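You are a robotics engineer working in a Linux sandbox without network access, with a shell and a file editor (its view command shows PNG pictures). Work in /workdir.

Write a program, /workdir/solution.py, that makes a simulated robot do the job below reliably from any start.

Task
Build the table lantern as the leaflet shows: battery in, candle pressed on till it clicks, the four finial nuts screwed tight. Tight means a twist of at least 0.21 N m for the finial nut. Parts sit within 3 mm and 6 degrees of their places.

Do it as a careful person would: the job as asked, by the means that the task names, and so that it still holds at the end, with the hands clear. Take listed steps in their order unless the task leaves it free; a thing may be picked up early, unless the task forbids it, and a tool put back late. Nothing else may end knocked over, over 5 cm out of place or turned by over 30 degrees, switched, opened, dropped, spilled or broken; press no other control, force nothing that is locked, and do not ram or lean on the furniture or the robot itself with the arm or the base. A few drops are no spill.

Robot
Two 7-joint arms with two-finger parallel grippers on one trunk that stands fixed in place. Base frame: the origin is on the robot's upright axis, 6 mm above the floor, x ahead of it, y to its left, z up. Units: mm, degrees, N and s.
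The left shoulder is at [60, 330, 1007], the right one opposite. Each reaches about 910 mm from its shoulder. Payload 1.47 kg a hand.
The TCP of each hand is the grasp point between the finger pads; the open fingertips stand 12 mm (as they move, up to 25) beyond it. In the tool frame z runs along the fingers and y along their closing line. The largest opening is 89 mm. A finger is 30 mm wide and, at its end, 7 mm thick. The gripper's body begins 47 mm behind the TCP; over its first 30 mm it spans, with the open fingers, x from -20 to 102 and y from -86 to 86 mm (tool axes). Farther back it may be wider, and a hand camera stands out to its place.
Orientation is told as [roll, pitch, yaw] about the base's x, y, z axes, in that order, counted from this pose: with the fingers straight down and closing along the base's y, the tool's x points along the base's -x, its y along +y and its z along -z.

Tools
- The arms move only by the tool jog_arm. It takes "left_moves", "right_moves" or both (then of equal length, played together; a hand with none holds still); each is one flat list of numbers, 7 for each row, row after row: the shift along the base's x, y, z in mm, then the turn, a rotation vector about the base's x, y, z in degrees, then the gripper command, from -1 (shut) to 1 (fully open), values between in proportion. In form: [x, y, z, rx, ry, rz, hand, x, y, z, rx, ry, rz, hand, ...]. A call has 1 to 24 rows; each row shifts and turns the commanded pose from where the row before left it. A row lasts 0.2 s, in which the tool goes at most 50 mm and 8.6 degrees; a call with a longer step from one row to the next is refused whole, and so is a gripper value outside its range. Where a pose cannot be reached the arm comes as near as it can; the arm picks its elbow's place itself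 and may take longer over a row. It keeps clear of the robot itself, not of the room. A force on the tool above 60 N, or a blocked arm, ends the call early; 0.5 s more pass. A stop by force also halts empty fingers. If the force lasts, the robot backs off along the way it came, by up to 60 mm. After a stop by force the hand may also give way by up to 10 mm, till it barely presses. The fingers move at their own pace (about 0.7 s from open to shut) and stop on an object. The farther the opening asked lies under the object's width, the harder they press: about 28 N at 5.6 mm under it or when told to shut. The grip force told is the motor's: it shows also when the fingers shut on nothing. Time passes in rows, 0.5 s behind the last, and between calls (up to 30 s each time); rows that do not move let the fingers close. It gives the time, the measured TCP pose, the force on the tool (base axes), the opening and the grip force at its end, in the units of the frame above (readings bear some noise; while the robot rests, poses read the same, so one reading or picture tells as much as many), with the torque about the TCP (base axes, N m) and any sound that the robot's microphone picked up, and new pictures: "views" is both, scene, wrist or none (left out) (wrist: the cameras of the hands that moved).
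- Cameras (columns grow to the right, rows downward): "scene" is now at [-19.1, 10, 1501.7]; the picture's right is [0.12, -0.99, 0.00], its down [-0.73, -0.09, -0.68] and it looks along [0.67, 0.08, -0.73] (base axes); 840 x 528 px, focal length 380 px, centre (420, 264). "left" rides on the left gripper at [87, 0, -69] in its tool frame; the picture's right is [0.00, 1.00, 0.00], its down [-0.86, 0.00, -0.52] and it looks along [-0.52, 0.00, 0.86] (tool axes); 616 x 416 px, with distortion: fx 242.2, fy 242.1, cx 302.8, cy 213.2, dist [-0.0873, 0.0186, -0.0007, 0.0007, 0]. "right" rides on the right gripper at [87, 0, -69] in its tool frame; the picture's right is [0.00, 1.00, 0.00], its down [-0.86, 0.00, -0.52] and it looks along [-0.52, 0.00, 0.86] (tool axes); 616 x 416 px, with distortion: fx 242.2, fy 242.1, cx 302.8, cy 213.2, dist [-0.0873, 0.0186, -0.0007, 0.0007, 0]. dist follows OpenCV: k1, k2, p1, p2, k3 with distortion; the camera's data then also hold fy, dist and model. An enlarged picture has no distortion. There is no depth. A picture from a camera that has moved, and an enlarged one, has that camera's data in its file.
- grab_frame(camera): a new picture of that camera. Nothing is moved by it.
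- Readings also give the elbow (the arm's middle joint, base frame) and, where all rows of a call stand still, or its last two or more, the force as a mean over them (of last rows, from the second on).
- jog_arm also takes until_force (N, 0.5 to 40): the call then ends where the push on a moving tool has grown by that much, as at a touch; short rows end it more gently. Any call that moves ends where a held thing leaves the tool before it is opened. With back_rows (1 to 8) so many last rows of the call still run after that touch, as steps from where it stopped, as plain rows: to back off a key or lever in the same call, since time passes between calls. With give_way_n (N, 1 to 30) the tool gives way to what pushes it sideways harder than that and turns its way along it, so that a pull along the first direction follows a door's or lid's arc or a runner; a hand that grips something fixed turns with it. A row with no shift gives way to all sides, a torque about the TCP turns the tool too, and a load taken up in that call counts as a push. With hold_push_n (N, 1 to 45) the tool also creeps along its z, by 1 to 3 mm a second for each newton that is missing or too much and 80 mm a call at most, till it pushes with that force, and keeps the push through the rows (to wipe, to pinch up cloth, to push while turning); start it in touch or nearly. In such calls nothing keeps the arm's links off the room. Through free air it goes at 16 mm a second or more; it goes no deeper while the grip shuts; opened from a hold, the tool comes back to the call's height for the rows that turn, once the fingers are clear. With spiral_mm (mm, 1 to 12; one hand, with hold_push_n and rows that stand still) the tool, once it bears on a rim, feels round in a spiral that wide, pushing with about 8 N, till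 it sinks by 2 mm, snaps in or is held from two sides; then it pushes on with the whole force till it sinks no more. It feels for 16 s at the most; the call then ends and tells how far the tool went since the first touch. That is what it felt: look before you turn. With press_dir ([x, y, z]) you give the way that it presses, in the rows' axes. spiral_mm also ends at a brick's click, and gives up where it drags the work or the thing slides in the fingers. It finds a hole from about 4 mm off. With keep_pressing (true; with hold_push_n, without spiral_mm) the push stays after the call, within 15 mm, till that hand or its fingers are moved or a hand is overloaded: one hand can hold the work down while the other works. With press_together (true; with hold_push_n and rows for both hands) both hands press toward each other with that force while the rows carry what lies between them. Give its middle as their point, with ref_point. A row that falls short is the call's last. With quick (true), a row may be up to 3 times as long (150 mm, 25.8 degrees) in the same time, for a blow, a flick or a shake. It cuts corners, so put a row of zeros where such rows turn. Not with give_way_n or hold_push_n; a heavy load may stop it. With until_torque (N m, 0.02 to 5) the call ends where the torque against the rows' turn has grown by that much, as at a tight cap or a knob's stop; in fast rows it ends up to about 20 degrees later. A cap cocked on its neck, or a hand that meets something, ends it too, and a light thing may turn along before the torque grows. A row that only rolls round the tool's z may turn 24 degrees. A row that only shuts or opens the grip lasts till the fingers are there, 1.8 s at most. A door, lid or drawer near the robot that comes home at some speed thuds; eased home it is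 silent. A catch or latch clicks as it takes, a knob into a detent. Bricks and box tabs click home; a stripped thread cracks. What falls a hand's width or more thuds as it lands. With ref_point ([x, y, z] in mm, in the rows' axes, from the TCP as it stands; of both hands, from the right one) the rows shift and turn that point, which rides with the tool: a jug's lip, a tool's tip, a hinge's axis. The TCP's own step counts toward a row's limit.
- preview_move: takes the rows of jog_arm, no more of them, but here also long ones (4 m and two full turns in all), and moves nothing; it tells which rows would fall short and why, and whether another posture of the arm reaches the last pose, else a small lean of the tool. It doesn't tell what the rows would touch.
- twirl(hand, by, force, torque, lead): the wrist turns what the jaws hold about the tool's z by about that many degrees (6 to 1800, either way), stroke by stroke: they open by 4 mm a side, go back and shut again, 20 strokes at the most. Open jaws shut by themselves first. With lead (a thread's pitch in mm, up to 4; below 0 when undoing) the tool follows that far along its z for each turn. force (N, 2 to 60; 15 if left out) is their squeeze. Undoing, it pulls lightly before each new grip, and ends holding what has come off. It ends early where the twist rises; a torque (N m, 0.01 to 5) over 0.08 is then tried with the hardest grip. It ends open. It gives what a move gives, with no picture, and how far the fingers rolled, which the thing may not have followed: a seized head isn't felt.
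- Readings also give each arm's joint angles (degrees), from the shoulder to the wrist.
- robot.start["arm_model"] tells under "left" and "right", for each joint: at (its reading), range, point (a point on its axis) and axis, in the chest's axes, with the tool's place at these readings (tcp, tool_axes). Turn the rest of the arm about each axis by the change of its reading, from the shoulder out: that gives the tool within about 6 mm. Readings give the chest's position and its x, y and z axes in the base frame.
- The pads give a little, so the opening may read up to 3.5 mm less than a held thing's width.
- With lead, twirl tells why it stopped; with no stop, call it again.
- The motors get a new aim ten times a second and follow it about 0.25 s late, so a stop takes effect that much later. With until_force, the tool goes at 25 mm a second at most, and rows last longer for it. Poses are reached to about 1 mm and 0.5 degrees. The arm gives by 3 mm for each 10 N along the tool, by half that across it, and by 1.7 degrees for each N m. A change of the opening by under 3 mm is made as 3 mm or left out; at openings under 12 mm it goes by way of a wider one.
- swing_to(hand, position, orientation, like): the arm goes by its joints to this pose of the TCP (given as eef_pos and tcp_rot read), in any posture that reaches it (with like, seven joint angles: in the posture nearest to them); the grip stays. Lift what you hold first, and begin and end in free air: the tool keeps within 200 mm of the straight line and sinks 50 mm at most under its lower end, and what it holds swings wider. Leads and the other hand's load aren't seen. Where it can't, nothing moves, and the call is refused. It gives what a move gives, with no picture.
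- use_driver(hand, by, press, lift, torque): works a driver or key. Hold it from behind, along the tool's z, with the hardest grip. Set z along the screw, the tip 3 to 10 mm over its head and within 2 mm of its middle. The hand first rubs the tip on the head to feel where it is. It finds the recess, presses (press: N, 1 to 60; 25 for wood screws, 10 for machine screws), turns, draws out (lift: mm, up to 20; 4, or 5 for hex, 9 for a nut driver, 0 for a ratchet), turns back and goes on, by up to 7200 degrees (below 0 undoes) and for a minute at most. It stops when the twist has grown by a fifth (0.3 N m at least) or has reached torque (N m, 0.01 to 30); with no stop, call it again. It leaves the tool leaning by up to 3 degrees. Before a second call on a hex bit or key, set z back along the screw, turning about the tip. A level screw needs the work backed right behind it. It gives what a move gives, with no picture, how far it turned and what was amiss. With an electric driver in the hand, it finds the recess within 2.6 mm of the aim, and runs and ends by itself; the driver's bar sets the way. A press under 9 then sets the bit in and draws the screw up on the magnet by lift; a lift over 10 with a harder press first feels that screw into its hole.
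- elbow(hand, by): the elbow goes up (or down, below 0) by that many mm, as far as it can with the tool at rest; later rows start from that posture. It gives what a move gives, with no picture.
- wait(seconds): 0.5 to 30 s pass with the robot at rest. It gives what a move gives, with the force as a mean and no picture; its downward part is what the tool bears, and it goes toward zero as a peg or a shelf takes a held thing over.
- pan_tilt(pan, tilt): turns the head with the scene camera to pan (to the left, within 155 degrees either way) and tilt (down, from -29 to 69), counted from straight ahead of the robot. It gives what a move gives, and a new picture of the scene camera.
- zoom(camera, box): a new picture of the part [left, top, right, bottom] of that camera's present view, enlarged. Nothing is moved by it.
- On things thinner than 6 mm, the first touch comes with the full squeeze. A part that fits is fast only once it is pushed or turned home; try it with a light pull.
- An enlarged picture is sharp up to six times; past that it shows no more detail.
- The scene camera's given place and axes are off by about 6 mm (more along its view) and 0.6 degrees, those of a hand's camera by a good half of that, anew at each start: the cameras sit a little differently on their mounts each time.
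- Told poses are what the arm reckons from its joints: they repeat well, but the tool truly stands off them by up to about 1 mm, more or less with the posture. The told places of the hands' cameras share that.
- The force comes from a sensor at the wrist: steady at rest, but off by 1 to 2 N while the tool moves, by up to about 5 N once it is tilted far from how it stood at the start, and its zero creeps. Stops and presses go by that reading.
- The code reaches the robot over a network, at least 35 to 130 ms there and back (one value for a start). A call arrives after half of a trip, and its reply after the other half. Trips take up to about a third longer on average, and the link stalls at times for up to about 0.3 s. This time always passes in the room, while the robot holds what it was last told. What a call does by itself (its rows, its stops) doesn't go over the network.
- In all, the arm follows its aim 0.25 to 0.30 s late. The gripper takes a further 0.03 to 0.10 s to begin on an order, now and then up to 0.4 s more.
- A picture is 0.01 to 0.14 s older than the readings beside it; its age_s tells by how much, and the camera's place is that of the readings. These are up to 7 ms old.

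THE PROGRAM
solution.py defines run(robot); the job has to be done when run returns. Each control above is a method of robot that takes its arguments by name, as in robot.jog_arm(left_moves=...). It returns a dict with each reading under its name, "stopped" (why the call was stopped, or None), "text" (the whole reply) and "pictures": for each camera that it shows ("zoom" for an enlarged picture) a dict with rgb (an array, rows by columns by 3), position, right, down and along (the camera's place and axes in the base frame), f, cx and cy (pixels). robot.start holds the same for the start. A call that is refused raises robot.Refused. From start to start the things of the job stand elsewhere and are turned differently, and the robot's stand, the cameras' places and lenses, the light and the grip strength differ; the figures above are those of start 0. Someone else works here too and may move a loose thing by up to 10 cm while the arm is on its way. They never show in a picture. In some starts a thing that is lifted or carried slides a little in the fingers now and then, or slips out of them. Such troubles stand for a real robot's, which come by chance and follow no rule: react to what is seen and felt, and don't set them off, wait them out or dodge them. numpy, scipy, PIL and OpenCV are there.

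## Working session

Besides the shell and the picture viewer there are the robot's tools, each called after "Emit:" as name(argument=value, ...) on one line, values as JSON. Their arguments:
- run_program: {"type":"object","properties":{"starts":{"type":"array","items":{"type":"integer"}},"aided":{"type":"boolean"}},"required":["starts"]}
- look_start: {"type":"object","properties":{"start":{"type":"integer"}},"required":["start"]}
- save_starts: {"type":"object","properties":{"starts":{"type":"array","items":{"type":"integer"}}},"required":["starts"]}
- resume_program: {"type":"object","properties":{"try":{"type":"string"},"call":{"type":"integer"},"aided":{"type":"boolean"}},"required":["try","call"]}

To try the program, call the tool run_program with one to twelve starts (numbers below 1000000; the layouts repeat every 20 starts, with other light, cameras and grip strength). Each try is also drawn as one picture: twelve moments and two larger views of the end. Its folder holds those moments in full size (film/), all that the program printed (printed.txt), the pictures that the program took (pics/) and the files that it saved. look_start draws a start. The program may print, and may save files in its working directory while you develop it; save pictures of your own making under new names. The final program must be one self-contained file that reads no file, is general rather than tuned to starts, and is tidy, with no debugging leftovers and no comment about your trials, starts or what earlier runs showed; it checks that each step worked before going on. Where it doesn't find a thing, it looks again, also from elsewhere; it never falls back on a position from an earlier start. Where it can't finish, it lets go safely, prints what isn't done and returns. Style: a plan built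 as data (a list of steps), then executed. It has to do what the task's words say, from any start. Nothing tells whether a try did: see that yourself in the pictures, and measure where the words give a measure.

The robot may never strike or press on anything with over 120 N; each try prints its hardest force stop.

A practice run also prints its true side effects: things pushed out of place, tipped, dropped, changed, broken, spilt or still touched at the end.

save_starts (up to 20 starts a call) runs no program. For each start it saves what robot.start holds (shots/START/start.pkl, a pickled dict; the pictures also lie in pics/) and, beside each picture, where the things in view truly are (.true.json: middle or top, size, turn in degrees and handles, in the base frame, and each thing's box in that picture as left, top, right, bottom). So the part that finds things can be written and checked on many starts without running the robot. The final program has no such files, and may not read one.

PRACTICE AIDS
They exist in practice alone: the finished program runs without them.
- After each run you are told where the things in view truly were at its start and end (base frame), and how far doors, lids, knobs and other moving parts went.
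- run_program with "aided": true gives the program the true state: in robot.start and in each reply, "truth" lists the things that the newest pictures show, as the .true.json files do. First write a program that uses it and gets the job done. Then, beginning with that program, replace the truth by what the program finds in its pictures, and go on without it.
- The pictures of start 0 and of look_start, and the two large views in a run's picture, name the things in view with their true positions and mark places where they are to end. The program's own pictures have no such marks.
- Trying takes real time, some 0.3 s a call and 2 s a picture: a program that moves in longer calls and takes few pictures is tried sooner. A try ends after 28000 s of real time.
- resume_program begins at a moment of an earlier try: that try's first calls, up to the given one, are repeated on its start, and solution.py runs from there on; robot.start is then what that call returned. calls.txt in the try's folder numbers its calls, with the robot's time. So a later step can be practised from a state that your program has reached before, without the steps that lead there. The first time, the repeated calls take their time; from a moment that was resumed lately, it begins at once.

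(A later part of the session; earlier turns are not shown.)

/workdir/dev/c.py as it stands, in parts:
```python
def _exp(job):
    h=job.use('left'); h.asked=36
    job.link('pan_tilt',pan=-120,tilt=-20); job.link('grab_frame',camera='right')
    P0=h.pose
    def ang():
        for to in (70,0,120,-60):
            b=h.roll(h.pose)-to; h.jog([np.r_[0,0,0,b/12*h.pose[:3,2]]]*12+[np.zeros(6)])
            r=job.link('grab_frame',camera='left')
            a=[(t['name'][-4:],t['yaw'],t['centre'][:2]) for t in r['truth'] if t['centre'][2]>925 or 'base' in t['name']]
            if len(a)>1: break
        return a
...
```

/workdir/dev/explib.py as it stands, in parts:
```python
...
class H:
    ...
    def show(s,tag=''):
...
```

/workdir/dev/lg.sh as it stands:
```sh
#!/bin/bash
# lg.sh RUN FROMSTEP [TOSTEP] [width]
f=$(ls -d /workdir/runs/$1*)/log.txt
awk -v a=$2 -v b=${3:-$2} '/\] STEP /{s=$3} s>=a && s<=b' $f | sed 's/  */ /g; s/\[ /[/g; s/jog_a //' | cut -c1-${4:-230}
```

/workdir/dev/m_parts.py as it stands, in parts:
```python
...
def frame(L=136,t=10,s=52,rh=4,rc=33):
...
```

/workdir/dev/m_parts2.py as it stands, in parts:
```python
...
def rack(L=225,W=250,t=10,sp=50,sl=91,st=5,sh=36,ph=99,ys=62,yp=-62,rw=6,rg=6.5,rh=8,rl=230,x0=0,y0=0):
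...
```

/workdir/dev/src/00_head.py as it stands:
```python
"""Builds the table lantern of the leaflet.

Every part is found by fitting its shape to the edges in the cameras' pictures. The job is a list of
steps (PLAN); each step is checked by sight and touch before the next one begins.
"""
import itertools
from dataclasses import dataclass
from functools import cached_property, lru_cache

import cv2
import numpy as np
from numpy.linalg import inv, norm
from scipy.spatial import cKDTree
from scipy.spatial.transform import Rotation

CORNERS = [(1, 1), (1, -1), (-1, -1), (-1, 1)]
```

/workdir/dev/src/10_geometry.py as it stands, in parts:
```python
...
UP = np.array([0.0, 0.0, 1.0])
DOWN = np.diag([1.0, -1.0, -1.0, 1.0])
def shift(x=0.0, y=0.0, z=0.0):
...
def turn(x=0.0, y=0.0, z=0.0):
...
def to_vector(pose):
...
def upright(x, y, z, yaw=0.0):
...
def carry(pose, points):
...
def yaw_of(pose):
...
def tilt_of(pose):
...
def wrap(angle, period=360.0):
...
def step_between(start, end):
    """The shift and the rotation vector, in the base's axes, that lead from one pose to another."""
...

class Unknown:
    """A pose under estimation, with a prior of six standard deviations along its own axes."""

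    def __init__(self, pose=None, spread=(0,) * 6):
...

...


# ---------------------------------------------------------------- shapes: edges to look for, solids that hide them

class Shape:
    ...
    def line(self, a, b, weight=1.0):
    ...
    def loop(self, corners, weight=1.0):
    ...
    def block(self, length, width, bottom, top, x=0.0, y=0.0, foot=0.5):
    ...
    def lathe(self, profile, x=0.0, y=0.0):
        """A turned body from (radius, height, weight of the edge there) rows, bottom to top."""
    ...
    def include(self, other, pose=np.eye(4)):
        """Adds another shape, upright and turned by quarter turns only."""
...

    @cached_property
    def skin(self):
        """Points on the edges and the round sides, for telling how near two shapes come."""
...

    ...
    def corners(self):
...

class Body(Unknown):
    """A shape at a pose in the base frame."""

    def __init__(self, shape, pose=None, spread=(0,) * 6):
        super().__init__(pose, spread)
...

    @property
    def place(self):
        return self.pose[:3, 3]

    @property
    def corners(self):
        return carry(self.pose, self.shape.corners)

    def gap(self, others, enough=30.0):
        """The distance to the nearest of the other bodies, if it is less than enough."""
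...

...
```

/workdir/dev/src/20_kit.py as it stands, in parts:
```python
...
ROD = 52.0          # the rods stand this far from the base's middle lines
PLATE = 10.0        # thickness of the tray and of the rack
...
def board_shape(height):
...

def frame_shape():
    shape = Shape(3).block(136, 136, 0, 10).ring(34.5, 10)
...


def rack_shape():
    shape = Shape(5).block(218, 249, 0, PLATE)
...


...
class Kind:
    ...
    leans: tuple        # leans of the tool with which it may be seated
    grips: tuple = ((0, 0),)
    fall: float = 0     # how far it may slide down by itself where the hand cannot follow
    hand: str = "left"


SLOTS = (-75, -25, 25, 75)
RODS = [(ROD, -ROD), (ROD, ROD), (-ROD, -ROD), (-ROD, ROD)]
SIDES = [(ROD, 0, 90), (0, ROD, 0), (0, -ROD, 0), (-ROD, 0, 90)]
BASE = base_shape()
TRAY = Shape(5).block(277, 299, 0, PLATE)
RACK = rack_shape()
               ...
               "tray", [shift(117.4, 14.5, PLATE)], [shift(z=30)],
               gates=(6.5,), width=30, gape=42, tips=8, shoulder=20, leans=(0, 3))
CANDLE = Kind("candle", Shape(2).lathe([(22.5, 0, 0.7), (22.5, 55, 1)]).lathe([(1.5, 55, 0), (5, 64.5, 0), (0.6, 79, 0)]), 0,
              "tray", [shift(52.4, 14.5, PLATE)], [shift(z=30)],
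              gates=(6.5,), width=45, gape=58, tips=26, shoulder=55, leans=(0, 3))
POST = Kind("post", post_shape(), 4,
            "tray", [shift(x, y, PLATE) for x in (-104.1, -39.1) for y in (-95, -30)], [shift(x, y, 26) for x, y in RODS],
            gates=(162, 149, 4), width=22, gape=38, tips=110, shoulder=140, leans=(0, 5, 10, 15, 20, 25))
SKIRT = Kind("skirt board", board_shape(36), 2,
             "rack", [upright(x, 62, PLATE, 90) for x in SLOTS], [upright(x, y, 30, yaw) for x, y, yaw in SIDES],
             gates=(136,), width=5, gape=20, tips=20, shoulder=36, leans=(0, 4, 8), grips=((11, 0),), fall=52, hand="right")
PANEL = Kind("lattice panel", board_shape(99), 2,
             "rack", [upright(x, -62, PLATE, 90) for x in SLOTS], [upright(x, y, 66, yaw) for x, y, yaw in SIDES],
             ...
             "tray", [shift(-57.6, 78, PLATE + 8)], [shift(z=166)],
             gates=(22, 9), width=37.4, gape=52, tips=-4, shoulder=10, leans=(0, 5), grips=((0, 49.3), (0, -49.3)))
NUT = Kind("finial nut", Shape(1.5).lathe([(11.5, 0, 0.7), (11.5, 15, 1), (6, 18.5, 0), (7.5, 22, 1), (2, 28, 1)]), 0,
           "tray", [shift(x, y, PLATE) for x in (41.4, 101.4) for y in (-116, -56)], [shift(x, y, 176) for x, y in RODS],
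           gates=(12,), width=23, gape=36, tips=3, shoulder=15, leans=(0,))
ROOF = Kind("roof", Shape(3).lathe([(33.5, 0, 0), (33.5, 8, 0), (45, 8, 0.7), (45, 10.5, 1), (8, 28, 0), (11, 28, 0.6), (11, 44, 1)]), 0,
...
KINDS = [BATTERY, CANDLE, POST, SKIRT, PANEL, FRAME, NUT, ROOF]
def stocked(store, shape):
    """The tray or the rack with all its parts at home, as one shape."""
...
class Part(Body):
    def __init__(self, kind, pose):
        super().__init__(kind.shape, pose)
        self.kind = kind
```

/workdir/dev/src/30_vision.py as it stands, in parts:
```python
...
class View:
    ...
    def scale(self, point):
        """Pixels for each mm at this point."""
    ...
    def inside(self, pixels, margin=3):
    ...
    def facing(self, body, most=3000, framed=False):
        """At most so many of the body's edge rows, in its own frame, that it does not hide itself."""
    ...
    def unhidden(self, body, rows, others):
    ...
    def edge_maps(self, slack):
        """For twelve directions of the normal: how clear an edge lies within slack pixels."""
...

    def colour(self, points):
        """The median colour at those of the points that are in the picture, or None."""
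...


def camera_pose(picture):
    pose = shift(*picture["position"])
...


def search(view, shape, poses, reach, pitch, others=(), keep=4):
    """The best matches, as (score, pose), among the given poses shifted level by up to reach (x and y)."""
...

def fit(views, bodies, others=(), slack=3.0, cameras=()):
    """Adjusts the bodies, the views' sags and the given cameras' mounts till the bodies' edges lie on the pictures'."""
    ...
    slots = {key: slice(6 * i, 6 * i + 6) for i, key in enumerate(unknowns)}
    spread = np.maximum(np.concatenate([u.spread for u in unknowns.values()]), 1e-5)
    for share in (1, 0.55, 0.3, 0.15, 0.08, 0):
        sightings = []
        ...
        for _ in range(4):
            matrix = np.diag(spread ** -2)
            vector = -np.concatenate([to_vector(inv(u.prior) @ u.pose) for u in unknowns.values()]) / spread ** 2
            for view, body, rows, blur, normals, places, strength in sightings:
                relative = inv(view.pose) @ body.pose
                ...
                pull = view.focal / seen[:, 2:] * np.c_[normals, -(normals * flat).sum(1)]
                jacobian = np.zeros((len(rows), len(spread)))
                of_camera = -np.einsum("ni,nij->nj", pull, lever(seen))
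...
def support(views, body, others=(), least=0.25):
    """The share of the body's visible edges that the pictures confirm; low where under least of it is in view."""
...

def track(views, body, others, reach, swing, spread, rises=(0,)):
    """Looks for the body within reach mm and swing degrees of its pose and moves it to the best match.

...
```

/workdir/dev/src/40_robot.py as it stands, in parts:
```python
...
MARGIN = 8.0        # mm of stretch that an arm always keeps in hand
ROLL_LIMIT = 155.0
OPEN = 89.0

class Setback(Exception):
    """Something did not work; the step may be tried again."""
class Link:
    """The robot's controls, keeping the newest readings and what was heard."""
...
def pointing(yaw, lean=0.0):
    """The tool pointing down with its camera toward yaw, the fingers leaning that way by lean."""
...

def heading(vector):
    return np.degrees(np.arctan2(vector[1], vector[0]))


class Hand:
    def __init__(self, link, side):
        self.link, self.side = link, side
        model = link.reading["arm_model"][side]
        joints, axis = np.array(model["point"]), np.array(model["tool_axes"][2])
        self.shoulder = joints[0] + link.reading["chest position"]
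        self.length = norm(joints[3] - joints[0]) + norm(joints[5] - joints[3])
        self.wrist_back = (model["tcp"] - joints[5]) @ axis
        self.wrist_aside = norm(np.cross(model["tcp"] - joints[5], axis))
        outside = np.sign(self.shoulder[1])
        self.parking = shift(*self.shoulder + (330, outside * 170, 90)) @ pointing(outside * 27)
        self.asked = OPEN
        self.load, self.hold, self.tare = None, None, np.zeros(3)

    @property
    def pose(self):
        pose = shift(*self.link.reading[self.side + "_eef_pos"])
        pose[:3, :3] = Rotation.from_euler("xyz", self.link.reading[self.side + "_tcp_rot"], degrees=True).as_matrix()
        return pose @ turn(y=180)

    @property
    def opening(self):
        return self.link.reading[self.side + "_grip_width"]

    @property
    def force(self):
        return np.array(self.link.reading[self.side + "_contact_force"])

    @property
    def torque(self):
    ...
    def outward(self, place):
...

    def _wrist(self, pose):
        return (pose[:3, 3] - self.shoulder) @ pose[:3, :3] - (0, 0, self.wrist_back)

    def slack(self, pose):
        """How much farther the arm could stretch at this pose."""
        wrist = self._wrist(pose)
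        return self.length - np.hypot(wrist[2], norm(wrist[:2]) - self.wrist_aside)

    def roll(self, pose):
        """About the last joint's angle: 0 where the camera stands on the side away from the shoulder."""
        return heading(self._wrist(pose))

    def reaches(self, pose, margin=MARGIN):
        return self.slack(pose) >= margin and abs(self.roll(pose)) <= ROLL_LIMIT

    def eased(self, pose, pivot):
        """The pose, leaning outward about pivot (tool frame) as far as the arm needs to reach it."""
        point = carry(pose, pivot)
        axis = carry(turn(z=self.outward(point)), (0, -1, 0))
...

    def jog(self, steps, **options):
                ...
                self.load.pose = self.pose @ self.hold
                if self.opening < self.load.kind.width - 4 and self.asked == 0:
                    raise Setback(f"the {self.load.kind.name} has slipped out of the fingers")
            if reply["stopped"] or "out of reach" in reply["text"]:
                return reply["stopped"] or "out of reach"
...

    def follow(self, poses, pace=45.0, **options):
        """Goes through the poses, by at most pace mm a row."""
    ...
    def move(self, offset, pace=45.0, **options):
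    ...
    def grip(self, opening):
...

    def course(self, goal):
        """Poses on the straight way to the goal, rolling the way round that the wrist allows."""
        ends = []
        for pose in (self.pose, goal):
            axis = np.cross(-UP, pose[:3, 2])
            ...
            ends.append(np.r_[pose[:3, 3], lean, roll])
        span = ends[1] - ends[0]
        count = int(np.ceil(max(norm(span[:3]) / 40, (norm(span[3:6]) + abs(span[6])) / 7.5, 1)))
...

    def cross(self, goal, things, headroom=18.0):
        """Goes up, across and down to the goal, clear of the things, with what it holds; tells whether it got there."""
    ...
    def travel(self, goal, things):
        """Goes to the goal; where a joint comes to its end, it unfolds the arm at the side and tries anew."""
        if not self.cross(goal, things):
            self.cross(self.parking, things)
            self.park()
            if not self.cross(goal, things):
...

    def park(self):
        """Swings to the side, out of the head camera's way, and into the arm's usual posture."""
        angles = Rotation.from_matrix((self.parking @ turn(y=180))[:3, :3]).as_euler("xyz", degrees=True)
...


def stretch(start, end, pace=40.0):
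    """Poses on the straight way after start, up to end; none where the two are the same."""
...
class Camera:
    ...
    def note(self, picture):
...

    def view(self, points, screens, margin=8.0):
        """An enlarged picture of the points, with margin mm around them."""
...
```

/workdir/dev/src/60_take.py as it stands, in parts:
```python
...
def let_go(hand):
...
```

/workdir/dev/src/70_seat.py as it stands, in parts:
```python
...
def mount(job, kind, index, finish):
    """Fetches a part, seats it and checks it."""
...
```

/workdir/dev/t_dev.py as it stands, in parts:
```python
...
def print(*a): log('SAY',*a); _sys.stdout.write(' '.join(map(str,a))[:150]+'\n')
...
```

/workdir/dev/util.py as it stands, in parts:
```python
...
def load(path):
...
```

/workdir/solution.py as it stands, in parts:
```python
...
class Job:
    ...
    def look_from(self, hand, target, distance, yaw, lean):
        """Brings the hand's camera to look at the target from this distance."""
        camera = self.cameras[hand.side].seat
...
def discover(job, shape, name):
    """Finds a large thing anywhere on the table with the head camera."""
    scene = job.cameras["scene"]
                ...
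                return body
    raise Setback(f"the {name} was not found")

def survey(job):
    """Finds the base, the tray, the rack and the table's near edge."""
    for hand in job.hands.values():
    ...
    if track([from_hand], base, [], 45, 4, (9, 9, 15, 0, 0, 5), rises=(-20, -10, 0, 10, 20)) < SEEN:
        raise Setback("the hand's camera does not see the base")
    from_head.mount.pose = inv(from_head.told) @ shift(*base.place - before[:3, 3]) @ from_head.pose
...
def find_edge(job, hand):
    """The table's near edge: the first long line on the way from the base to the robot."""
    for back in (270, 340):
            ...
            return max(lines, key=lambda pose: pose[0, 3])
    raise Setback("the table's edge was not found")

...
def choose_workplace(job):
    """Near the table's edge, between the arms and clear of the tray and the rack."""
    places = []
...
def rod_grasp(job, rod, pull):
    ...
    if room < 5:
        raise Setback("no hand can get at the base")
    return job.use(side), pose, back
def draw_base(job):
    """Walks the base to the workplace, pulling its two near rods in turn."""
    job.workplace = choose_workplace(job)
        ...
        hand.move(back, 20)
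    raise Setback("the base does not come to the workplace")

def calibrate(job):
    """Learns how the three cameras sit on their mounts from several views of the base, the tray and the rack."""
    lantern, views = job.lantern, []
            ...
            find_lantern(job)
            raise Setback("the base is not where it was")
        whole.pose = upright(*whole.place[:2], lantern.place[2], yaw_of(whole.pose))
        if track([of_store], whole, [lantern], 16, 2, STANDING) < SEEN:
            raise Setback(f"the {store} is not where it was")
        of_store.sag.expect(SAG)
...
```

View /tmp/m.png

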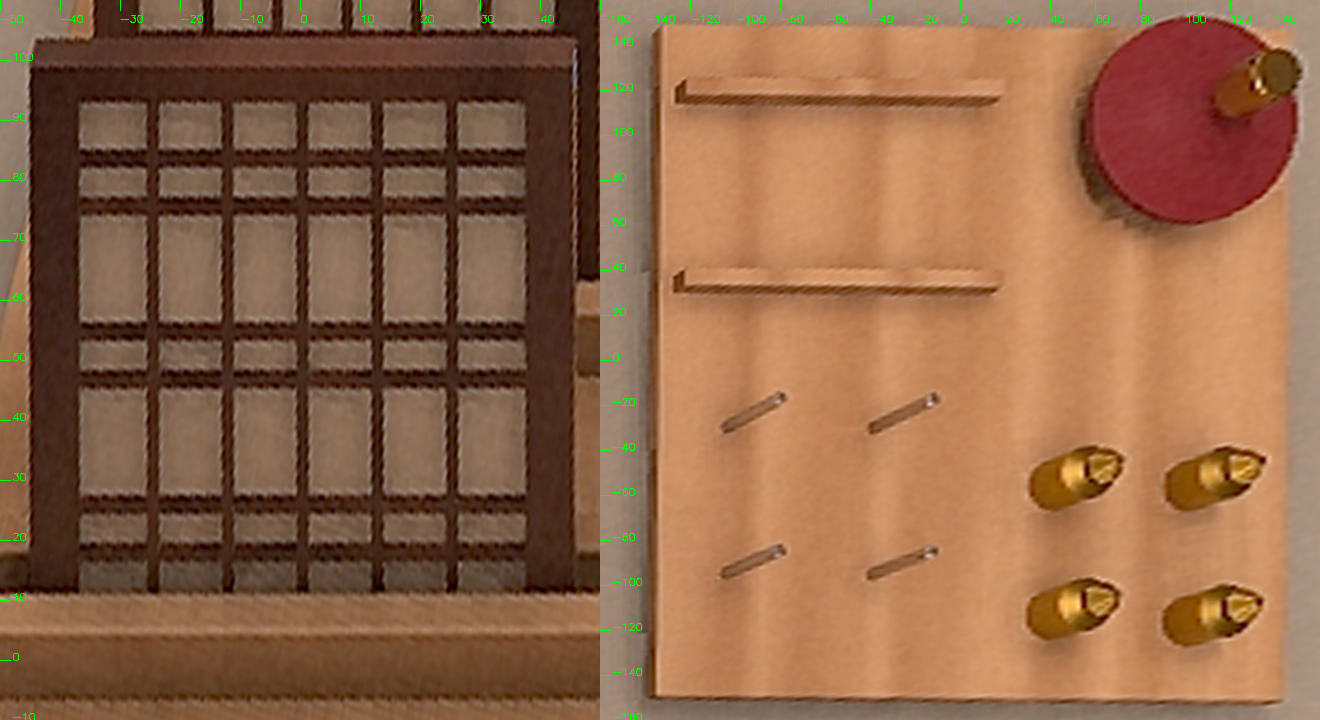

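```bash
cd /workdir/dev; python3 - <<'E'
import pickle,numpy as np
np.set_printoptions(precision=2,suppress=True,linewidth=200)
s=pickle.load(open('../shots/0/start.pkl','rb'))
for side in ('left','right'):
    m=s['arm_model'][side]
    for k,v in m.items(): print(side,k,np.array(v).round(2).tolist())
E
cat joints.py; grep -h "preview" ../runs/*/calls.txt | head -3
```

```text
left at [-40.7, -15.23, -5.97, 114.4, -1.57, 80.79, 133.77]
left range [[-175.0, 175.0], [-116.0, 118.0], [-175.0, 175.0], [-3.0, 181.0], [-175.0, 175.0], [-95.0, 178.0], [-175.0, 175.0]]
left point [[60.0, 330.0, 0.0], [60.0, 330.0, 0.0], [1.7, 279.8, 282.7], [36.3, 316.8, 296.4], [277.3, 571.3, 317.8], [277.3, 571.3, 317.8], [329.9, 626.1, 220.8]]
left axis [[0.0, 0.0, -1.0], [-0.65, 0.76, 0.0], [0.2, 0.17, -0.96], [-0.72, 0.69, -0.03], [-0.68, -0.71, 0.16], [-0.72, 0.69, -0.0], [0.0, 0.0, 1.0]]
import pickle,glob,sys,numpy as np
np.set_printoptions(precision=0,suppress=True,linewidth=200)
run,side,a,b=sys.argv[1],sys.argv[2],int(sys.argv[3]),int(sys.argv[4])
f=open(glob.glob('/workdir/runs/'+run+'*')[0]+'/rec.pkl','rb'); i=-1; last=None
while True:
    try: n,k,r=pickle.load(f)
    except EOFError: break
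    i+=1
    if i==0 and 'arm_model' in r: print(r['arm_model'][side]['range'])
    if side+'_joint angles' in r and a<=i<=b:
        j=np.array(r[side+'_joint angles'])
        if last is None or abs(j-last).max()>float(sys.argv[5] if len(sys.argv)>5 else 12):
            print(i,n[:5],j,np.array(r[side+'_eef_pos']),np.array(r[side+'_tcp_rot']),'elb',np.array(r[side+'_elbow'])); last=j
1 0.1 s preview_move
2 0.1 s preview_move
3 0.2 s preview_moveTraceback (most recent call last):
  File "<stdin>", line 6, in <module>
numpy._core._exceptions._UFuncOutputCastingError: Cannot cast ufunc 'multiply' output from dtype('float64') to dtype('bool') with casting rule 'same_kind'
```

```bash
cd /workdir/dev; cp -r src src_v1; python3 - <<'E'
import re
def sub(path,old,new,count=1):
    s=open(path).read(); assert old in s,(path,old[:60]); open(path,'w').write(s.replace(old,new,count))
def between(path,a,b,new):
    s=open(path).read(); i=s.index(a); j=s.index(b,i) if b else len(s); open(path,'w').write(s[:i]+new+s[j:])
sub('src/00_head.py','from scipy.spatial import cKDTree','from scipy.linalg import block_diag\nfrom scipy.spatial import cKDTree')
G='src/10_geometry.py'
between(G,'class Unknown:','# ---------------------------------------------------------------- shapes','''def heading(vector):
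    return np.degrees(np.arctan2(vector[1], vector[0]))


def lever(points):
    """How points move for each mm and degree of a small step of their frame."""
    moves = np.zeros((len(points), 3, 6))
    moves[:, :, :3] = np.eye(3)
    moves[:, :, 3:] = np.radians(np.cross(np.eye(3), points[:, None]).transpose(0, 2, 1))
    return moves


class Unknown:
    """A pose under estimation. Its prior has six standard deviations: along its axes, and about them at the pivot."""

    def __init__(self, pose=np.eye(4), spread=(0,) * 6):
        self.pose = pose
        self.expect(spread)

    def expect(self, spread, pivot=(0, 0, 0)):
        self.prior, self.spread, self.pivot = self.pose, np.array(spread, float), np.array(pivot, float)
        return self

    def hold_fixed(self):
        return self.expect((0,) * 6)

    @property
    def weights(self):
        moves = np.r_[lever(self.pivot[None])[0], np.eye(6)[3:]]
        return moves.T @ np.diag(np.maximum(self.spread, 1e-5) ** -2) @ moves


''')
sub(G,"def __init__(self, shape, pose=None, spread=(0,) * 6):","def __init__(self, shape, pose, spread=(0,) * 6):")
sub(G,'''    def gap(self, others''','''    @property
    def middle(self):
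        return self.corners.mean(0)

    def gaps(self, points):
        return self.shape.gaps(carry(inv(self.pose), points))

    def gap(self, others''')
V='src/30_vision.py'
between(V,'    def colour(self','def camera_pose','\n')
between(V,'def search(','def fit(','''def edge_match(view, maps, body, shifts, others):
    """How much of the body's edges the picture shows at each of its shifts, and how much there is to show."""
    whole = view.facing(body, most=400)
    rows = view.unhidden(body, whole, others)
    points = carry(body.pose, rows[:, :3])
    normals = view.normals(points, rows[:, 3:6] @ body.pose[:3, :3].T)
    bins = np.round(np.arctan2(normals[:, 1], normals[:, 0]) * 12 / np.pi).astype(int) % 12
    pixels = view.pixels(points + shifts[:, None])
    framed = view.inside(pixels, 0)
    columns, lines = np.moveaxis(np.round(pixels * framed[..., None]).astype(int), -1, 0)
    return np.where(framed, maps[bins, lines, columns], 0.25) @ rows[:, 6], max(rows[:, 6].sum(), 0.5 * whole[:, 6].sum())


def search(views, shape, poses, reach, pitch, others=(), keep=4, admit=None):
    """The best matches, as (score, pose), among the given poses shifted level by up to reach (x and y).

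    admit tells at which of some places the shape's middle may be."""
    reach = np.broadcast_to(reach, 2)
    counts = np.ceil(reach / (12 * pitch)).astype(int)
    half = reach / counts
    xs, ys = (np.arange(-round(h / pitch), round(h / pitch) + 1) * pitch for h in half)
    grid = np.array([(x, y, 0) for x in xs for y in ys])
    tiles = [(2 * np.array(cell) + 1) * half - reach for cell in np.ndindex(*counts)]
    maps = [view.edge_maps((0.7 * pitch + view.sag.spread[0] / 2) * view.scale(poses[0][:3, 3])) for view in views]
    matches = []
    for pose, tile in itertools.product(poses, tiles):
        body = Body(shape, shift(*tile) @ pose)
        shifts = grid[admit(body.middle + grid)] if admit else grid
        if len(shifts):
            shown, whole = zip(*(edge_match(*sight, body, shifts, others) for sight in zip(views, maps)))
            scores = sum(shown) / sum(whole)
            matches += [(scores[index], shift(*shifts[index]) @ body.pose) for index in np.argsort(-scores)[:6]]
    best = []
    for score, pose in sorted(matches, key=lambda match: -match[0]):
        if len(best) < keep and all(shape.apart(pose, other) > 3 * pitch for _, other in best):
            best.append((score, pose))
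    return best


''')
sub(G,'''    @cached_property
    def skin(self):''','''    def apart(self, pose, other):
        """How far the shape's corners are apart at these two poses, at most."""
        return norm(carry(pose, self.corners) - carry(other, self.corners), axis=1).max()

    @cached_property
    def skin(self):''')
sub(V,'''    spread = np.maximum(np.concatenate([u.spread for u in unknowns.values()]), 1e-5)
''','''    weights = block_diag(*(u.weights for u in unknowns.values()))
''')
sub(V,'''            matrix = np.diag(spread ** -2)
            vector = -np.concatenate([to_vector(inv(u.prior) @ u.pose) for u in unknowns.values()]) / spread ** 2
''','''            matrix = weights.copy()
            vector = -weights @ np.concatenate([to_vector(inv(u.prior) @ u.pose) for u in unknowns.values()])
''')
sub(V,'len(spread)))','len(weights)))')
between(V,'def track(',None,'''def fit_best(views, body, starts, others, spread, slack, pivot=(0, 0, 0)):
    """Fits the body from each of the starts and keeps the best, in doubt the nearest; returns its support."""
    others, trials = [other for other in others if other is not body], []
    for start in starts:
        trial = Body(body.shape, start).expect(spread, pivot)
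        fit(views, [trial], others, slack=slack)
        share = support(views, trial, others)
        trials.append((share - 0.004 * min(body.shape.apart(trial.pose, body.pose), 10), share, trial.pose))
        for view in views:
            view.sag.pose = view.sag.prior
    _, share, body.pose = max(trials, key=lambda trial: trial[0])
    return share


def track(views, body, others, reach, swing, spread, rises=(0,)):
    """Looks for the body within reach mm and swing degrees of its pose and moves it to the best match.

    Returns the support for that match."""
    pitch = float(np.clip(reach / 8, 1, 3))
    step = np.degrees(3 * pitch / norm(np.ptp(body.corners[:, :2], axis=0)))
    angles = np.linspace(-swing, swing, 1 + 2 * int(np.ceil(swing / step)))
    poses = [shift(*body.middle + rise * UP) @ turn(z=angle) @ shift(*-body.middle) @ body.pose
             for angle in angles for rise in rises]
    matches = search(views, body.shape, poses, reach, pitch, [other for other in others if other is not body], keep=2)
    starts = [body.pose] + [pose for score, pose in matches if score > 0.8 * matches[0][0]]
    return fit_best(views, body, starts, others, spread, 1.5 * pitch)
''')
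K='src/20_kit.py'
sub(K,'''def frame_shape():''','''def panel_shape():
    shape = board_shape(99)
    for y in (-2.5, 2.5):
        shape.loop([(37.5 * i, y, 49.5 + 43.5 * j) for i, j in CORNERS], 0.6)
    return shape


def frame_shape():''')
sub(K,'''def rack_shape():''','''def tray_shape():
    shape = Shape(5).block(277, 299, 0, PLATE)
    fittings = Shape(5).block(140, 9, PLATE, PLATE + 8, -57.6, 35).block(140, 9, PLATE, PLATE + 8, -57.6, 118)
    fittings.edges[:, 6] = 0
    for x, y in PINS:
        fittings.lathe([(2.5, PLATE, 0), (2.5, PLATE + 32, 0)], x, y)
    return shape.include(fittings)


def rack_shape():''')
sub(K,'''    grips: tuple = ((0, 0),)
    fall: float = 0     # how far it may slide down by itself where the hand cannot follow
    hand: str = "left"
''','''    grips: tuple = ((0, 0, 0),)     # offsets of the grips
    fall: float = 0     # how far it may slide down by itself where the hand cannot follow
    topples: bool = False

    @property
    def height(self):
        return self.shape.corners[-1, 2]

    @property
    def turns(self):
        return [turn(z=angle) for angle in range(0, 360, 360 // (self.fold or 12))]

    @property
    def inverted(self):
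        return shift(z=self.height) @ turn(x=180)

    def lying(self, yaw):
        """Its pose on its side, with its top toward yaw."""
        return turn(z=yaw) @ shift(-self.height / 2, 0, self.width / 2) @ turn(y=90)
''')
sub(K,'RODS = [','PINS = [(x, y) for x in (-104.1, -39.1) for y in (-95, -30)]\nRODS = [')
sub(K,'TRAY = Shape(5).block(277, 299, 0, PLATE)','TABLE = Shape(40).block(600, 1400, -30, 0, x=300)\nTRAY = tray_shape()')
sub(K,'shoulder=20, leans=(0, 3))','shoulder=20, leans=(0, 5, 10), topples=True)')
sub(K,'shoulder=55, leans=(0, 3))','shoulder=55, leans=(0, 5, 10), topples=True)')
sub(K,'[shift(x, y, PLATE) for x in (-104.1, -39.1) for y in (-95, -30)]','[shift(x, y, PLATE) for x, y in PINS]')
sub(K,'shoulder=140, leans=(0, 5, 10, 15, 20, 25))','shoulder=140, leans=(0, 5, 10, 15, 20, 25), topples=True)')
sub(K,'grips=((11, 0),), fall=52, hand="right")','grips=((11, 0, 0),), fall=62)')
sub(K,'board_shape(99), 2','panel_shape(), 2'); sub(K,', hand="right")',')')
sub(K,'width=37.4, gape=52, tips=-4, shoulder=10, leans=(0, 5), grips=((0, 49.3), (0, -49.3)))','width=35, gape=54, tips=-4, shoulder=10, leans=(0, 5),\n             grips=tuple((0, y, z) for z in (0, 5.5) for y in (51, -51)))')
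sub(K,'shoulder=15, leans=(0,))','shoulder=15, leans=(0, 5, 10, 15, 20), topples=True)')
sub(K,'''        self.kind = kind
''','''        self.kind = kind

    @property
    def freedom(self):
        """How far its pose may be off while it rests; boards lean a little in their slots."""
        if abs(self.pose[2, 2]) < 0.5:
            return 3, 4, 4, 5, 2, 1 * (self.kind.fold > 0)
        return 4, 4, 0.5, 3 * (self.kind.store == "rack"), 0, 5 * (self.kind.fold > 0)

    @property
    def straightened(self):
        return upright(*self.place, yaw_of(self.pose)) if self.pose[2, 2] > 0.9 else self.pose
''')
R='src/40_robot.py'
between(R,'def heading(vector)','class Hand','')
between(R,'    def __init__(self, link, side):','    @property\n    def pose','''    def __init__(self, link, side):
        self.link, self.side = link, side
        model = link.reading["arm_model"][side]
        joints, axis = np.array(model["point"]), np.array(model["tool_axes"][2])
        self.shoulder = joints[0] + link.reading["chest position"]
        self.length = norm(joints[3] - joints[0]) + norm(joints[5] - joints[3])
        self.wrist_back = (model["tcp"] - joints[5]) @ axis
        self.wrist_aside = norm(np.cross(model["tcp"] - joints[5], axis))
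        outside = np.sign(self.shoulder[1])
        self.parking = shift(*self.shoulder + (350, outside * 100, 90)) @ pointing(outside * 110, -33)
        self.camera = Camera(link, side, self)
        self.asked, self.tare = OPEN, np.zeros(3)
        self.load, self.hold = None, None
        self.failures = []      # poses at which this hand has had no luck

''')
between(R,'    def _wrist(self','    def eased','''    def slack(self, pose):
        """How much farther the arm could stretch at this pose."""
        wrist = (pose[:3, 3] - self.shoulder) @ pose[:3, :3] - (0, 0, self.wrist_back)
        return self.length - np.hypot(wrist[2], norm(wrist[:2]) - self.wrist_aside)

    def roll(self, pose):
        """About the last joint's angle: 0 where the camera stands on the side away from the shoulder."""
        return wrap(yaw_of(turn(*-lean_of(pose)) @ pose) - self.outward(pose[:3, 3]))

    def reaches(self, pose):
        return (self.slack(pose) >= MARGIN and abs(self.roll(pose)) <= ROLL_LIMIT
                and carry(pose, (0, 0, -self.wrist_back))[0] > TRUNK
                and all(norm(step_between(pose, failure)) > 8 for failure in self.failures))

''')
sub(R,'class Hand:','''def lean_of(pose):
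    """The rotation vector that tips a tool from straight down to this pose's direction."""
    axis = np.cross(-UP, pose[:3, 2])
    return axis / max(norm(axis), 1e-9) * tilt_of(pose @ DOWN)


class Hand:''')
sub(R,'OPEN = 89.0','TRUNK = 200.0       # the wrists stay at least this far ahead\nOPEN = 89.0')
sub(R,'''                if self.opening < self.load.kind.width - 4 and self.asked == 0:
                    raise Setback(f"the {self.load.kind.name} has slipped out of the fingers")
''','''                if self.opening < 1.2 or "left the tool" in str(reply["stopped"]):
                    part, self.load = self.load, None
                    raise Setback(f"the {part.kind.name} has slipped out of the fingers")
''')
between(R,'        ends = []\n','        span = ends','''        ends = [np.r_[pose[:3, 3], lean_of(pose), self.roll(pose)] for pose in (self.pose, goal)]
''')
sub(R,'''            if not self.cross(goal, things):
                raise''','''            if not self.cross(goal, things):
                self.failures.append(goal)
                raise''')
sub(R,'''    def course(self, goal):''','''    def let_go(self):
        part, self.load = self.load, None
        self.grip(part.kind.gape)

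    def rise(self, height, **options):
        """Goes straight up to this height, leaning outward where the arm is too short."""
        top = shift(z=max(height - self.pose[2, 3], 5)) @ self.pose
        pivot = np.zeros(3) if self.load is None else self.hold[:3, 3]
        return self.follow([self.eased(pose, pivot) for pose in stretch(self.pose, top, 20)], **options)

    def course(self, goal):''')
sub(R,'''"""Swings to the side, out of the head camera's way, and into the arm's usual posture."""''','''"""Swings into the arm's usual posture at the side, from where its camera overlooks the table."""''')
sub(R,'''    def view(self, points, screens, margin=8.0):''','''    def view(self, points, screens, margin):''')
E
cat > src/50_job.py <<'E'
# ---------------------------------------------------------------- what is known about the table

SEEN, CLEARLY_SEEN = 0.45, 0.6              # least support for a thing to count as seen
STANDING = (5, 5, 0.5, 0, 0, 5)             # spread of a thing that stands at a known height
SAG = (0.4, 0.4, 0.4, 0.05, 0.05, 0.05)     # spread of a hand's camera about its told pose
FAR_SAG = (0.8, 0.8, 0.8, 0, 0, 0)          # and of a camera that watches from afar
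TABLE_SEARCH = upright(700, 0, 740)         # middle of the room in which the kit is first looked for
EDGE = Shape(4).line((0, -110, 0), (0, 110, 0))


class Job:
    def __init__(self, robot):
        self.link = Link(robot)
        self.hands = [Hand(self.link, side) for side in ("left", "right")]
        self.head = Camera(self.link, "scene")
        self.watchers = [self.head]
        self.table, self.lantern, self.stores = None, None, {}
        self.loose, self.lost = [], []
        self.busy, self.way = None, None

    def things(self, but=None):
        return [thing for thing in (self.table, self.lantern, *self.stores.values(), *self.loose) if thing not in (None, but)]

    def use(self, hand):
        """Makes this the working hand, with the other one out of its way."""
        if self.busy is not hand:
            self.rest()
        self.busy = hand
        return hand

    def rest(self):
        if self.busy:
            self.busy.cross(self.busy.parking, self.things())
            self.busy.park()
            self.busy.grip(OPEN)
            self.busy = None

    def turn_head(self, pan):
        self.head.note(self.link("pan_tilt", pan=pan, tilt=48)["pictures"]["scene"])

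    def look(self, camera, points, margin=8.0):
        screens = [hand.body(with_camera=hand is not camera.hand) for hand in self.hands if hand in (camera.hand, self.busy)]
        return camera.view(points, screens, margin)

    def views(self, points, margin=12.0):
        """Pictures of the points from the working hand, the head and the parked hands."""
        self.link("wait", seconds=0.5)
        near = [self.look(self.busy.camera, points, margin)] if self.busy else []
        far = [self.look(camera, points, margin + 15) for camera in self.watchers if camera is self.head or camera.hand is not self.busy]
        for view in far:
            view.sag.expect(FAR_SAG)
        return near + far

    def look_from(self, hand, target, distance, yaw, lean):
        """Brings the hand's camera to look at the target from this distance."""
        pose = pointing(yaw, lean)
        pose = shift(*(target - carry(pose @ hand.camera.seat, (0, 0, distance)))) @ pose
        self.use(hand).travel(hand.eased(pose, hand.camera.seat[:3, 3]), self.things())
        self.link("wait", seconds=0.5)


def patch(middle, depth, width):
    """The corners of a level rectangle about this pose."""
    return carry(middle, [(depth / 2 * i, width / 2 * j, 0) for i, j in CORNERS])


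def discover(job, shape, name):
    """Finds a large thing anywhere on the table with the head camera."""
    for pan, swing in ((0, 30), (15, 90), (-15, 180)):
        if pan:
            job.turn_head(pan)
        middle = TABLE_SEARCH if job.table is None else upright(*TABLE_SEARCH[:2, 3], job.table.place[2])
        view = job.look(job.head, patch(middle, 500, 1160))
        poses = [middle @ turn(z=yaw) for yaw in range(-swing, swing + 1, 6)]
        for _, pose in search([view], shape, poses, (240, 540), 6, keep=3):
            body = Body(shape, pose)
            if track([job.look(job.head, body.corners, 20)], body, [], 12, 6, (5, 5, 2, 0, 0, 5)) > SEEN:
                return body
    raise Setback(f"the {name} was not found")


def survey(job):
    """Finds the base, the tray, the rack and the table's near edge."""
    for hand in job.hands:
        hand.park()
    job.turn_head(0)
    job.lantern = base = discover(job, BASE, "base")
    hand = job.use(job.hands[0])
    from_head = job.look(job.head, base.corners, 20)
    hand.travel(shift(*(base.place + (-200, 60, 330))) @ pointing(-20, 45), [])
    job.look_from(hand, base.place + 60 * UP, 400, hand.outward(base.place), 50)
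    from_hand = job.look(hand.camera, base.corners, 40)
    before = base.pose
    if track([from_hand], base, [], 45, 4, (9, 9, 15, 0, 0, 5), rises=(-20, -10, 0, 10, 20)) < SEEN:
        raise Setback("the hand's camera does not see the base")
    job.head.mount.pose = inv(from_head.told) @ shift(*base.place - before[:3, 3]) @ from_head.pose
    fit([from_hand, from_head], [base.expect((3, 3, 3, 0, 0, 2))], cameras=[job.head])
    job.table = Body(TABLE, find_edge(job, hand))
    job.rest()
    for store, shape in (("tray", TRAY), ("rack", RACK)):
        job.stores[store] = discover(job, stocked(store, shape), store)


def find_edge(job, hand):
    """The table's near edge: the first long line on the way from the base to the robot."""
    for back in (270, 340):
        edge = shift(*job.lantern.place * (1, 0.5, 1) - (back, 0, 0))
        job.look_from(hand, edge[:3, 3], 400, 0, 10)
        view = job.look(hand.camera, patch(edge, 220, 240))
        lines = search([view], EDGE, [edge @ turn(z=yaw) for yaw in range(-12, 13)], (100, 0.5), 2, keep=8)
        lines = [pose for score, pose in lines if score > 0.6]
        if lines:
            return max(lines, key=lambda pose: pose[0, 3])
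    raise Setback("the table's edge was not found")


def relocate(job, body, name):
    """Brings the pose of the lantern, the tray or the rack up to date, wherever it has gone."""
    before, trials = upright(*body.place[:2], job.table.place[2], yaw_of(body.pose)), []
    for reach, swing in ((12, 6), (36, 18), (130, 45)):
        body.pose = before
        trials.append((track(job.views(body.corners, reach), body, job.things(), reach, swing, STANDING), body.pose))
        agreed = len(trials) > 1 and norm(step_between(trials[-2][1], body.pose)) < 3
        if trials[-1][0] > (SEEN if agreed else CLEARLY_SEEN):
            break
    share, body.pose = max(trials, key=lambda trial: trial[0])
    if share < SEEN:
        body.pose = before
        raise Setback(f"the {name} was not found")


# ---------------------------------------------------------------- drawing the base within reach

TRAIL = 0.0042      # degrees by which the base swings round for each mm of pull and mm of lever


def choose_workplace(job):
    """Near the table's edge, between the arms and clear of the tray and the rack."""
    places = []
    for y in range(-60, 101, 5):
        x = max(carry(job.table.pose, (0, y + side - job.table.place[1], 0))[0] for side in (-75, 75)) + 80
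        pose = upright(max(x, 560), y, job.table.place[2])
        places.append((Body(BASE, pose).gap(job.stores.values(), 30) - abs(y - 10) / 2, pose))
    return max(places, key=lambda place: place[0])[1]


def rod_grasp(job, rod, pull):
    """A hand and a pose from which to pinch this rod and pull it, so low down that the base does not tip."""
    options = []
    for hand, yaw, lean in itertools.product(job.hands, range(-45, 46, 15), (62, 68)):
        pose = shift(*rod) @ pointing(yaw, lean) @ shift(z=-10)
        back = carry(turn(z=yaw), (-55, 0, 15))
        stations = [shift(*offset) @ pose for offset in (0 * back, back, pull, pull + back)]
        if all(hand.reaches(station) for station in stations):
            room = min(hand.body(station, 35).gap(job.things(job.lantern), 25) for station in stations)
            room = min(room, hand.body(pose, 35).gap([job.lantern], 25) + 15)
            options.append((room + 6 * (hand is job.busy) - abs(yaw) / 15 - lean / 6, room, hand, pose, back))
    _, room, hand, pose, back = max(options, key=lambda option: option[0], default=(0, 0, None, None, None))
    if room < 5:
        raise Setback("no hand can get at the base")
    return job.use(hand), pose, back


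def draw_base(job):
    """Walks the base to the workplace, pulling its two near rods in turn."""
    lantern, workplace, height = job.lantern, choose_workplace(job), 70
    for _ in range(24):
        relocate(job, lantern, "base")
        square = upright(*lantern.place, wrap(yaw_of(lantern.pose), 90))
        near = [(-ROD, ROD, height), (-ROD, -ROD, height)]
        rods = carry(square, near)
        lags = (carry(workplace, near) - rods) * (1, 1, 0)
        first, second = np.argsort(-norm(lags, axis=1))
        if norm(lags[first]) < 9:
            lantern.pose = square
            job.rest()
            return
        pull = lags[first] * min(1, 1 - (norm(lags[second]) - 36) / norm(lags[first]))
        hand, pose, back = rod_grasp(job, rods[first], pull)
        hand.grip(35)
        if norm(hand.pose[:3, 3] - pose[:3, 3]) < 160 and hand.pose[0, 3] < pose[0, 3] - 20:
            hand.follow([shift(*back) @ pose], 25)
        else:
            hand.travel(shift(*back) @ pose, job.things())
        if hand.follow([pose], 12, until_force=5):
            height = min(height + 4, 82)
        else:
            hand.grip(0)
            if 3 < hand.opening < 9:
                hand.move(pull, 10)
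                swing = TRAIL * np.cross(rods[first] - lantern.place, pull)[2]
                lantern.pose = shift(*rods[first] + pull) @ turn(z=swing) @ shift(*-rods[first]) @ lantern.pose
            hand.grip(35)
        hand.move(back, 20)
    raise Setback("the base does not come to the workplace")


def calibrate(job):
    """Learns how the three cameras sit on their mounts from several views of the base, the tray and the rack."""
    lantern, views = job.lantern, []
    for hand, (store, whole) in zip(job.hands, job.stores.items()):
        job.look_from(hand, whole.place + 30 * UP, 380, hand.outward(whole.place), 25)
        of_store, of_base = job.look(hand.camera, whole.corners, 20), []
        for roll, lean, distance in ((-100, 8, 290), (100, 8, 290), (0, 8, 290), (0, 60, 330)):
            job.look_from(hand, lantern.place + 70 * UP, distance, hand.outward(lantern.place) + roll, lean)
            of_base += [job.look(hand.camera, points) for points in (lantern.corners, lantern.corners[::2])]
            of_base[-1].sag = of_base[-2].sag.expect(SAG)
        fit(of_base, [lantern.expect((4, 4, 4, 0, 0, 2))], job.things(), slack=6, cameras=[hand.camera])
        if support(of_base, lantern) < SEEN:
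            hand.camera.mount.pose = np.eye(4)
            raise Setback("the base is not where it was")
        whole.pose = upright(*whole.place[:2], lantern.place[2], yaw_of(whole.pose))
        if track([of_store], whole, [lantern], 16, 2, STANDING) < SEEN:
            raise Setback(f"the {store} is not where it was")
        of_store.sag.expect(SAG)
        views += [*of_base, of_store]
    job.rest()
    bodies = [lantern, *job.stores.values()]
    job.watchers = [job.head] + [hand.camera.parked() for hand in job.hands]
    for camera in job.watchers:
        from_afar = [job.look(camera, body.corners, 15) for body in bodies]
        fit(from_afar, [body.hold_fixed() for body in bodies], slack=8 if camera is job.head else 4, cameras=[camera])
        views += from_afar
    cameras = job.watchers + [hand.camera for hand in job.hands]
    fit(views, [body.expect((2, 2, 1, 0, 0, 1)) for body in bodies], slack=2, cameras=cameras)
    job.table.pose = shift(z=lantern.place[2] - job.table.place[2]) @ job.table.pose
    job.stores["tray"].shape, job.stores["rack"].shape = TRAY, RACK
    job.loose = [Part(kind, job.stores[kind.store].pose @ home) for kind in KINDS for home in kind.homes]
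E
python3 - <<'E'
def sub(path,old,new,count=1):
    s=open(path).read(); assert old in s,(path,old[:60]); open(path,'w').write(s.replace(old,new,count))
sub('/workdir/dev/src/40_robot.py','''    def view(self, points''','''    def parked(self):
        """This camera with a mount error of its own, which takes up how the parked arm stands off its told pose."""
        camera = copy.copy(self)
        camera.mount = Unknown(self.mount.pose, (1, 1, 1, 0.2, 0.2, 0.2))
        return camera

    def view(self, points''')
sub('/workdir/dev/src/00_head.py','import itertools','import copy\nimport itertools')
E
grep -h -A3 "STEP 1 " ../runs/030_start8/log.txt | cut -c1-150 | head -3; dev/lg.sh 2>/dev/null; grep -h "until_force': 5" ../runs/030_start{8,13}/log.txt | awk 'NR<=7' | cut -c1-140
```

```text
[19] STEP 1 draw the base within reach t 28.7 cpu 13 real 72
[20] track lantern (12, 6) sup 0.80 [741.81  43.22 733.96   0.     0.    11.21] moved [ 0.08 -0.04 -0.03  0.    0.    0.01]
[21]   . jog_a l 1 [0. 0. 0.]  t 37.1 [390.5, 499.8, 1096.7] [0.1, -0.1, -153.2] F [0.0, 0.1, 0.1] w 35.3 
[23]   . jog_a l 5 [ 55.3   0.1 -14.9] {'until_force': 5} t 44.5 [691.8, -18.2, 808.6] [0.0, 62.0, 179.9] F [-0.1, -0.2, -0.1] w 35.3 
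[33]   . jog_a l 5 [ 54.9   0.9 -15.3] {'until_force': 5} t 56.6 [648.0, 81.3, 806.7] [-0.2, 62.1, 179.7] F [-0.3, 0.0, -0.2] w 34.8 
[43]   . jog_a l 5 [ 54.6   0.5 -14.1] {'until_force': 5} t 67.5 [619.9, -25.5, 809.4] [0.7, 61.6, -179.5] F [-0.1, -0.3, -0.2] w 34.8 
[53]   . jog_a l 5 [ 55.5   0.2 -14.1] {'until_force': 5} t 78.9 [588.1, 75.3, 808.3] [-1.0, 61.9, 179.0] F [-0.2, 0.0, -0.1] w 34.8 
[63]   . jog_a l 5 [ 55.2   0.2 -14.8] {'until_force': 5} t 89.9 [559.1, -32.0, 808.8] [-0.4, 61.6, 179.7] F [-0.2, 0.0, -0.2] w 34.8 
[73]   . jog_a l 5 [ 55.2  -0.4 -14.8] {'until_force': 5} t 103.1 [525.9, 70.2, 806.0] [-0.1, 62.0, -179.8] F [-0.2, 0.1, -0.3] w 34.8 
[135]   . jog_a l 7 [ -1.5   0.2 -33.3] {'until_force': 5} t 192.1 [745.0, 348.9, 776.4] [0.0, -0.1, -172.6] F [-0.2, -0.1, -0.4] w 42.0 
```

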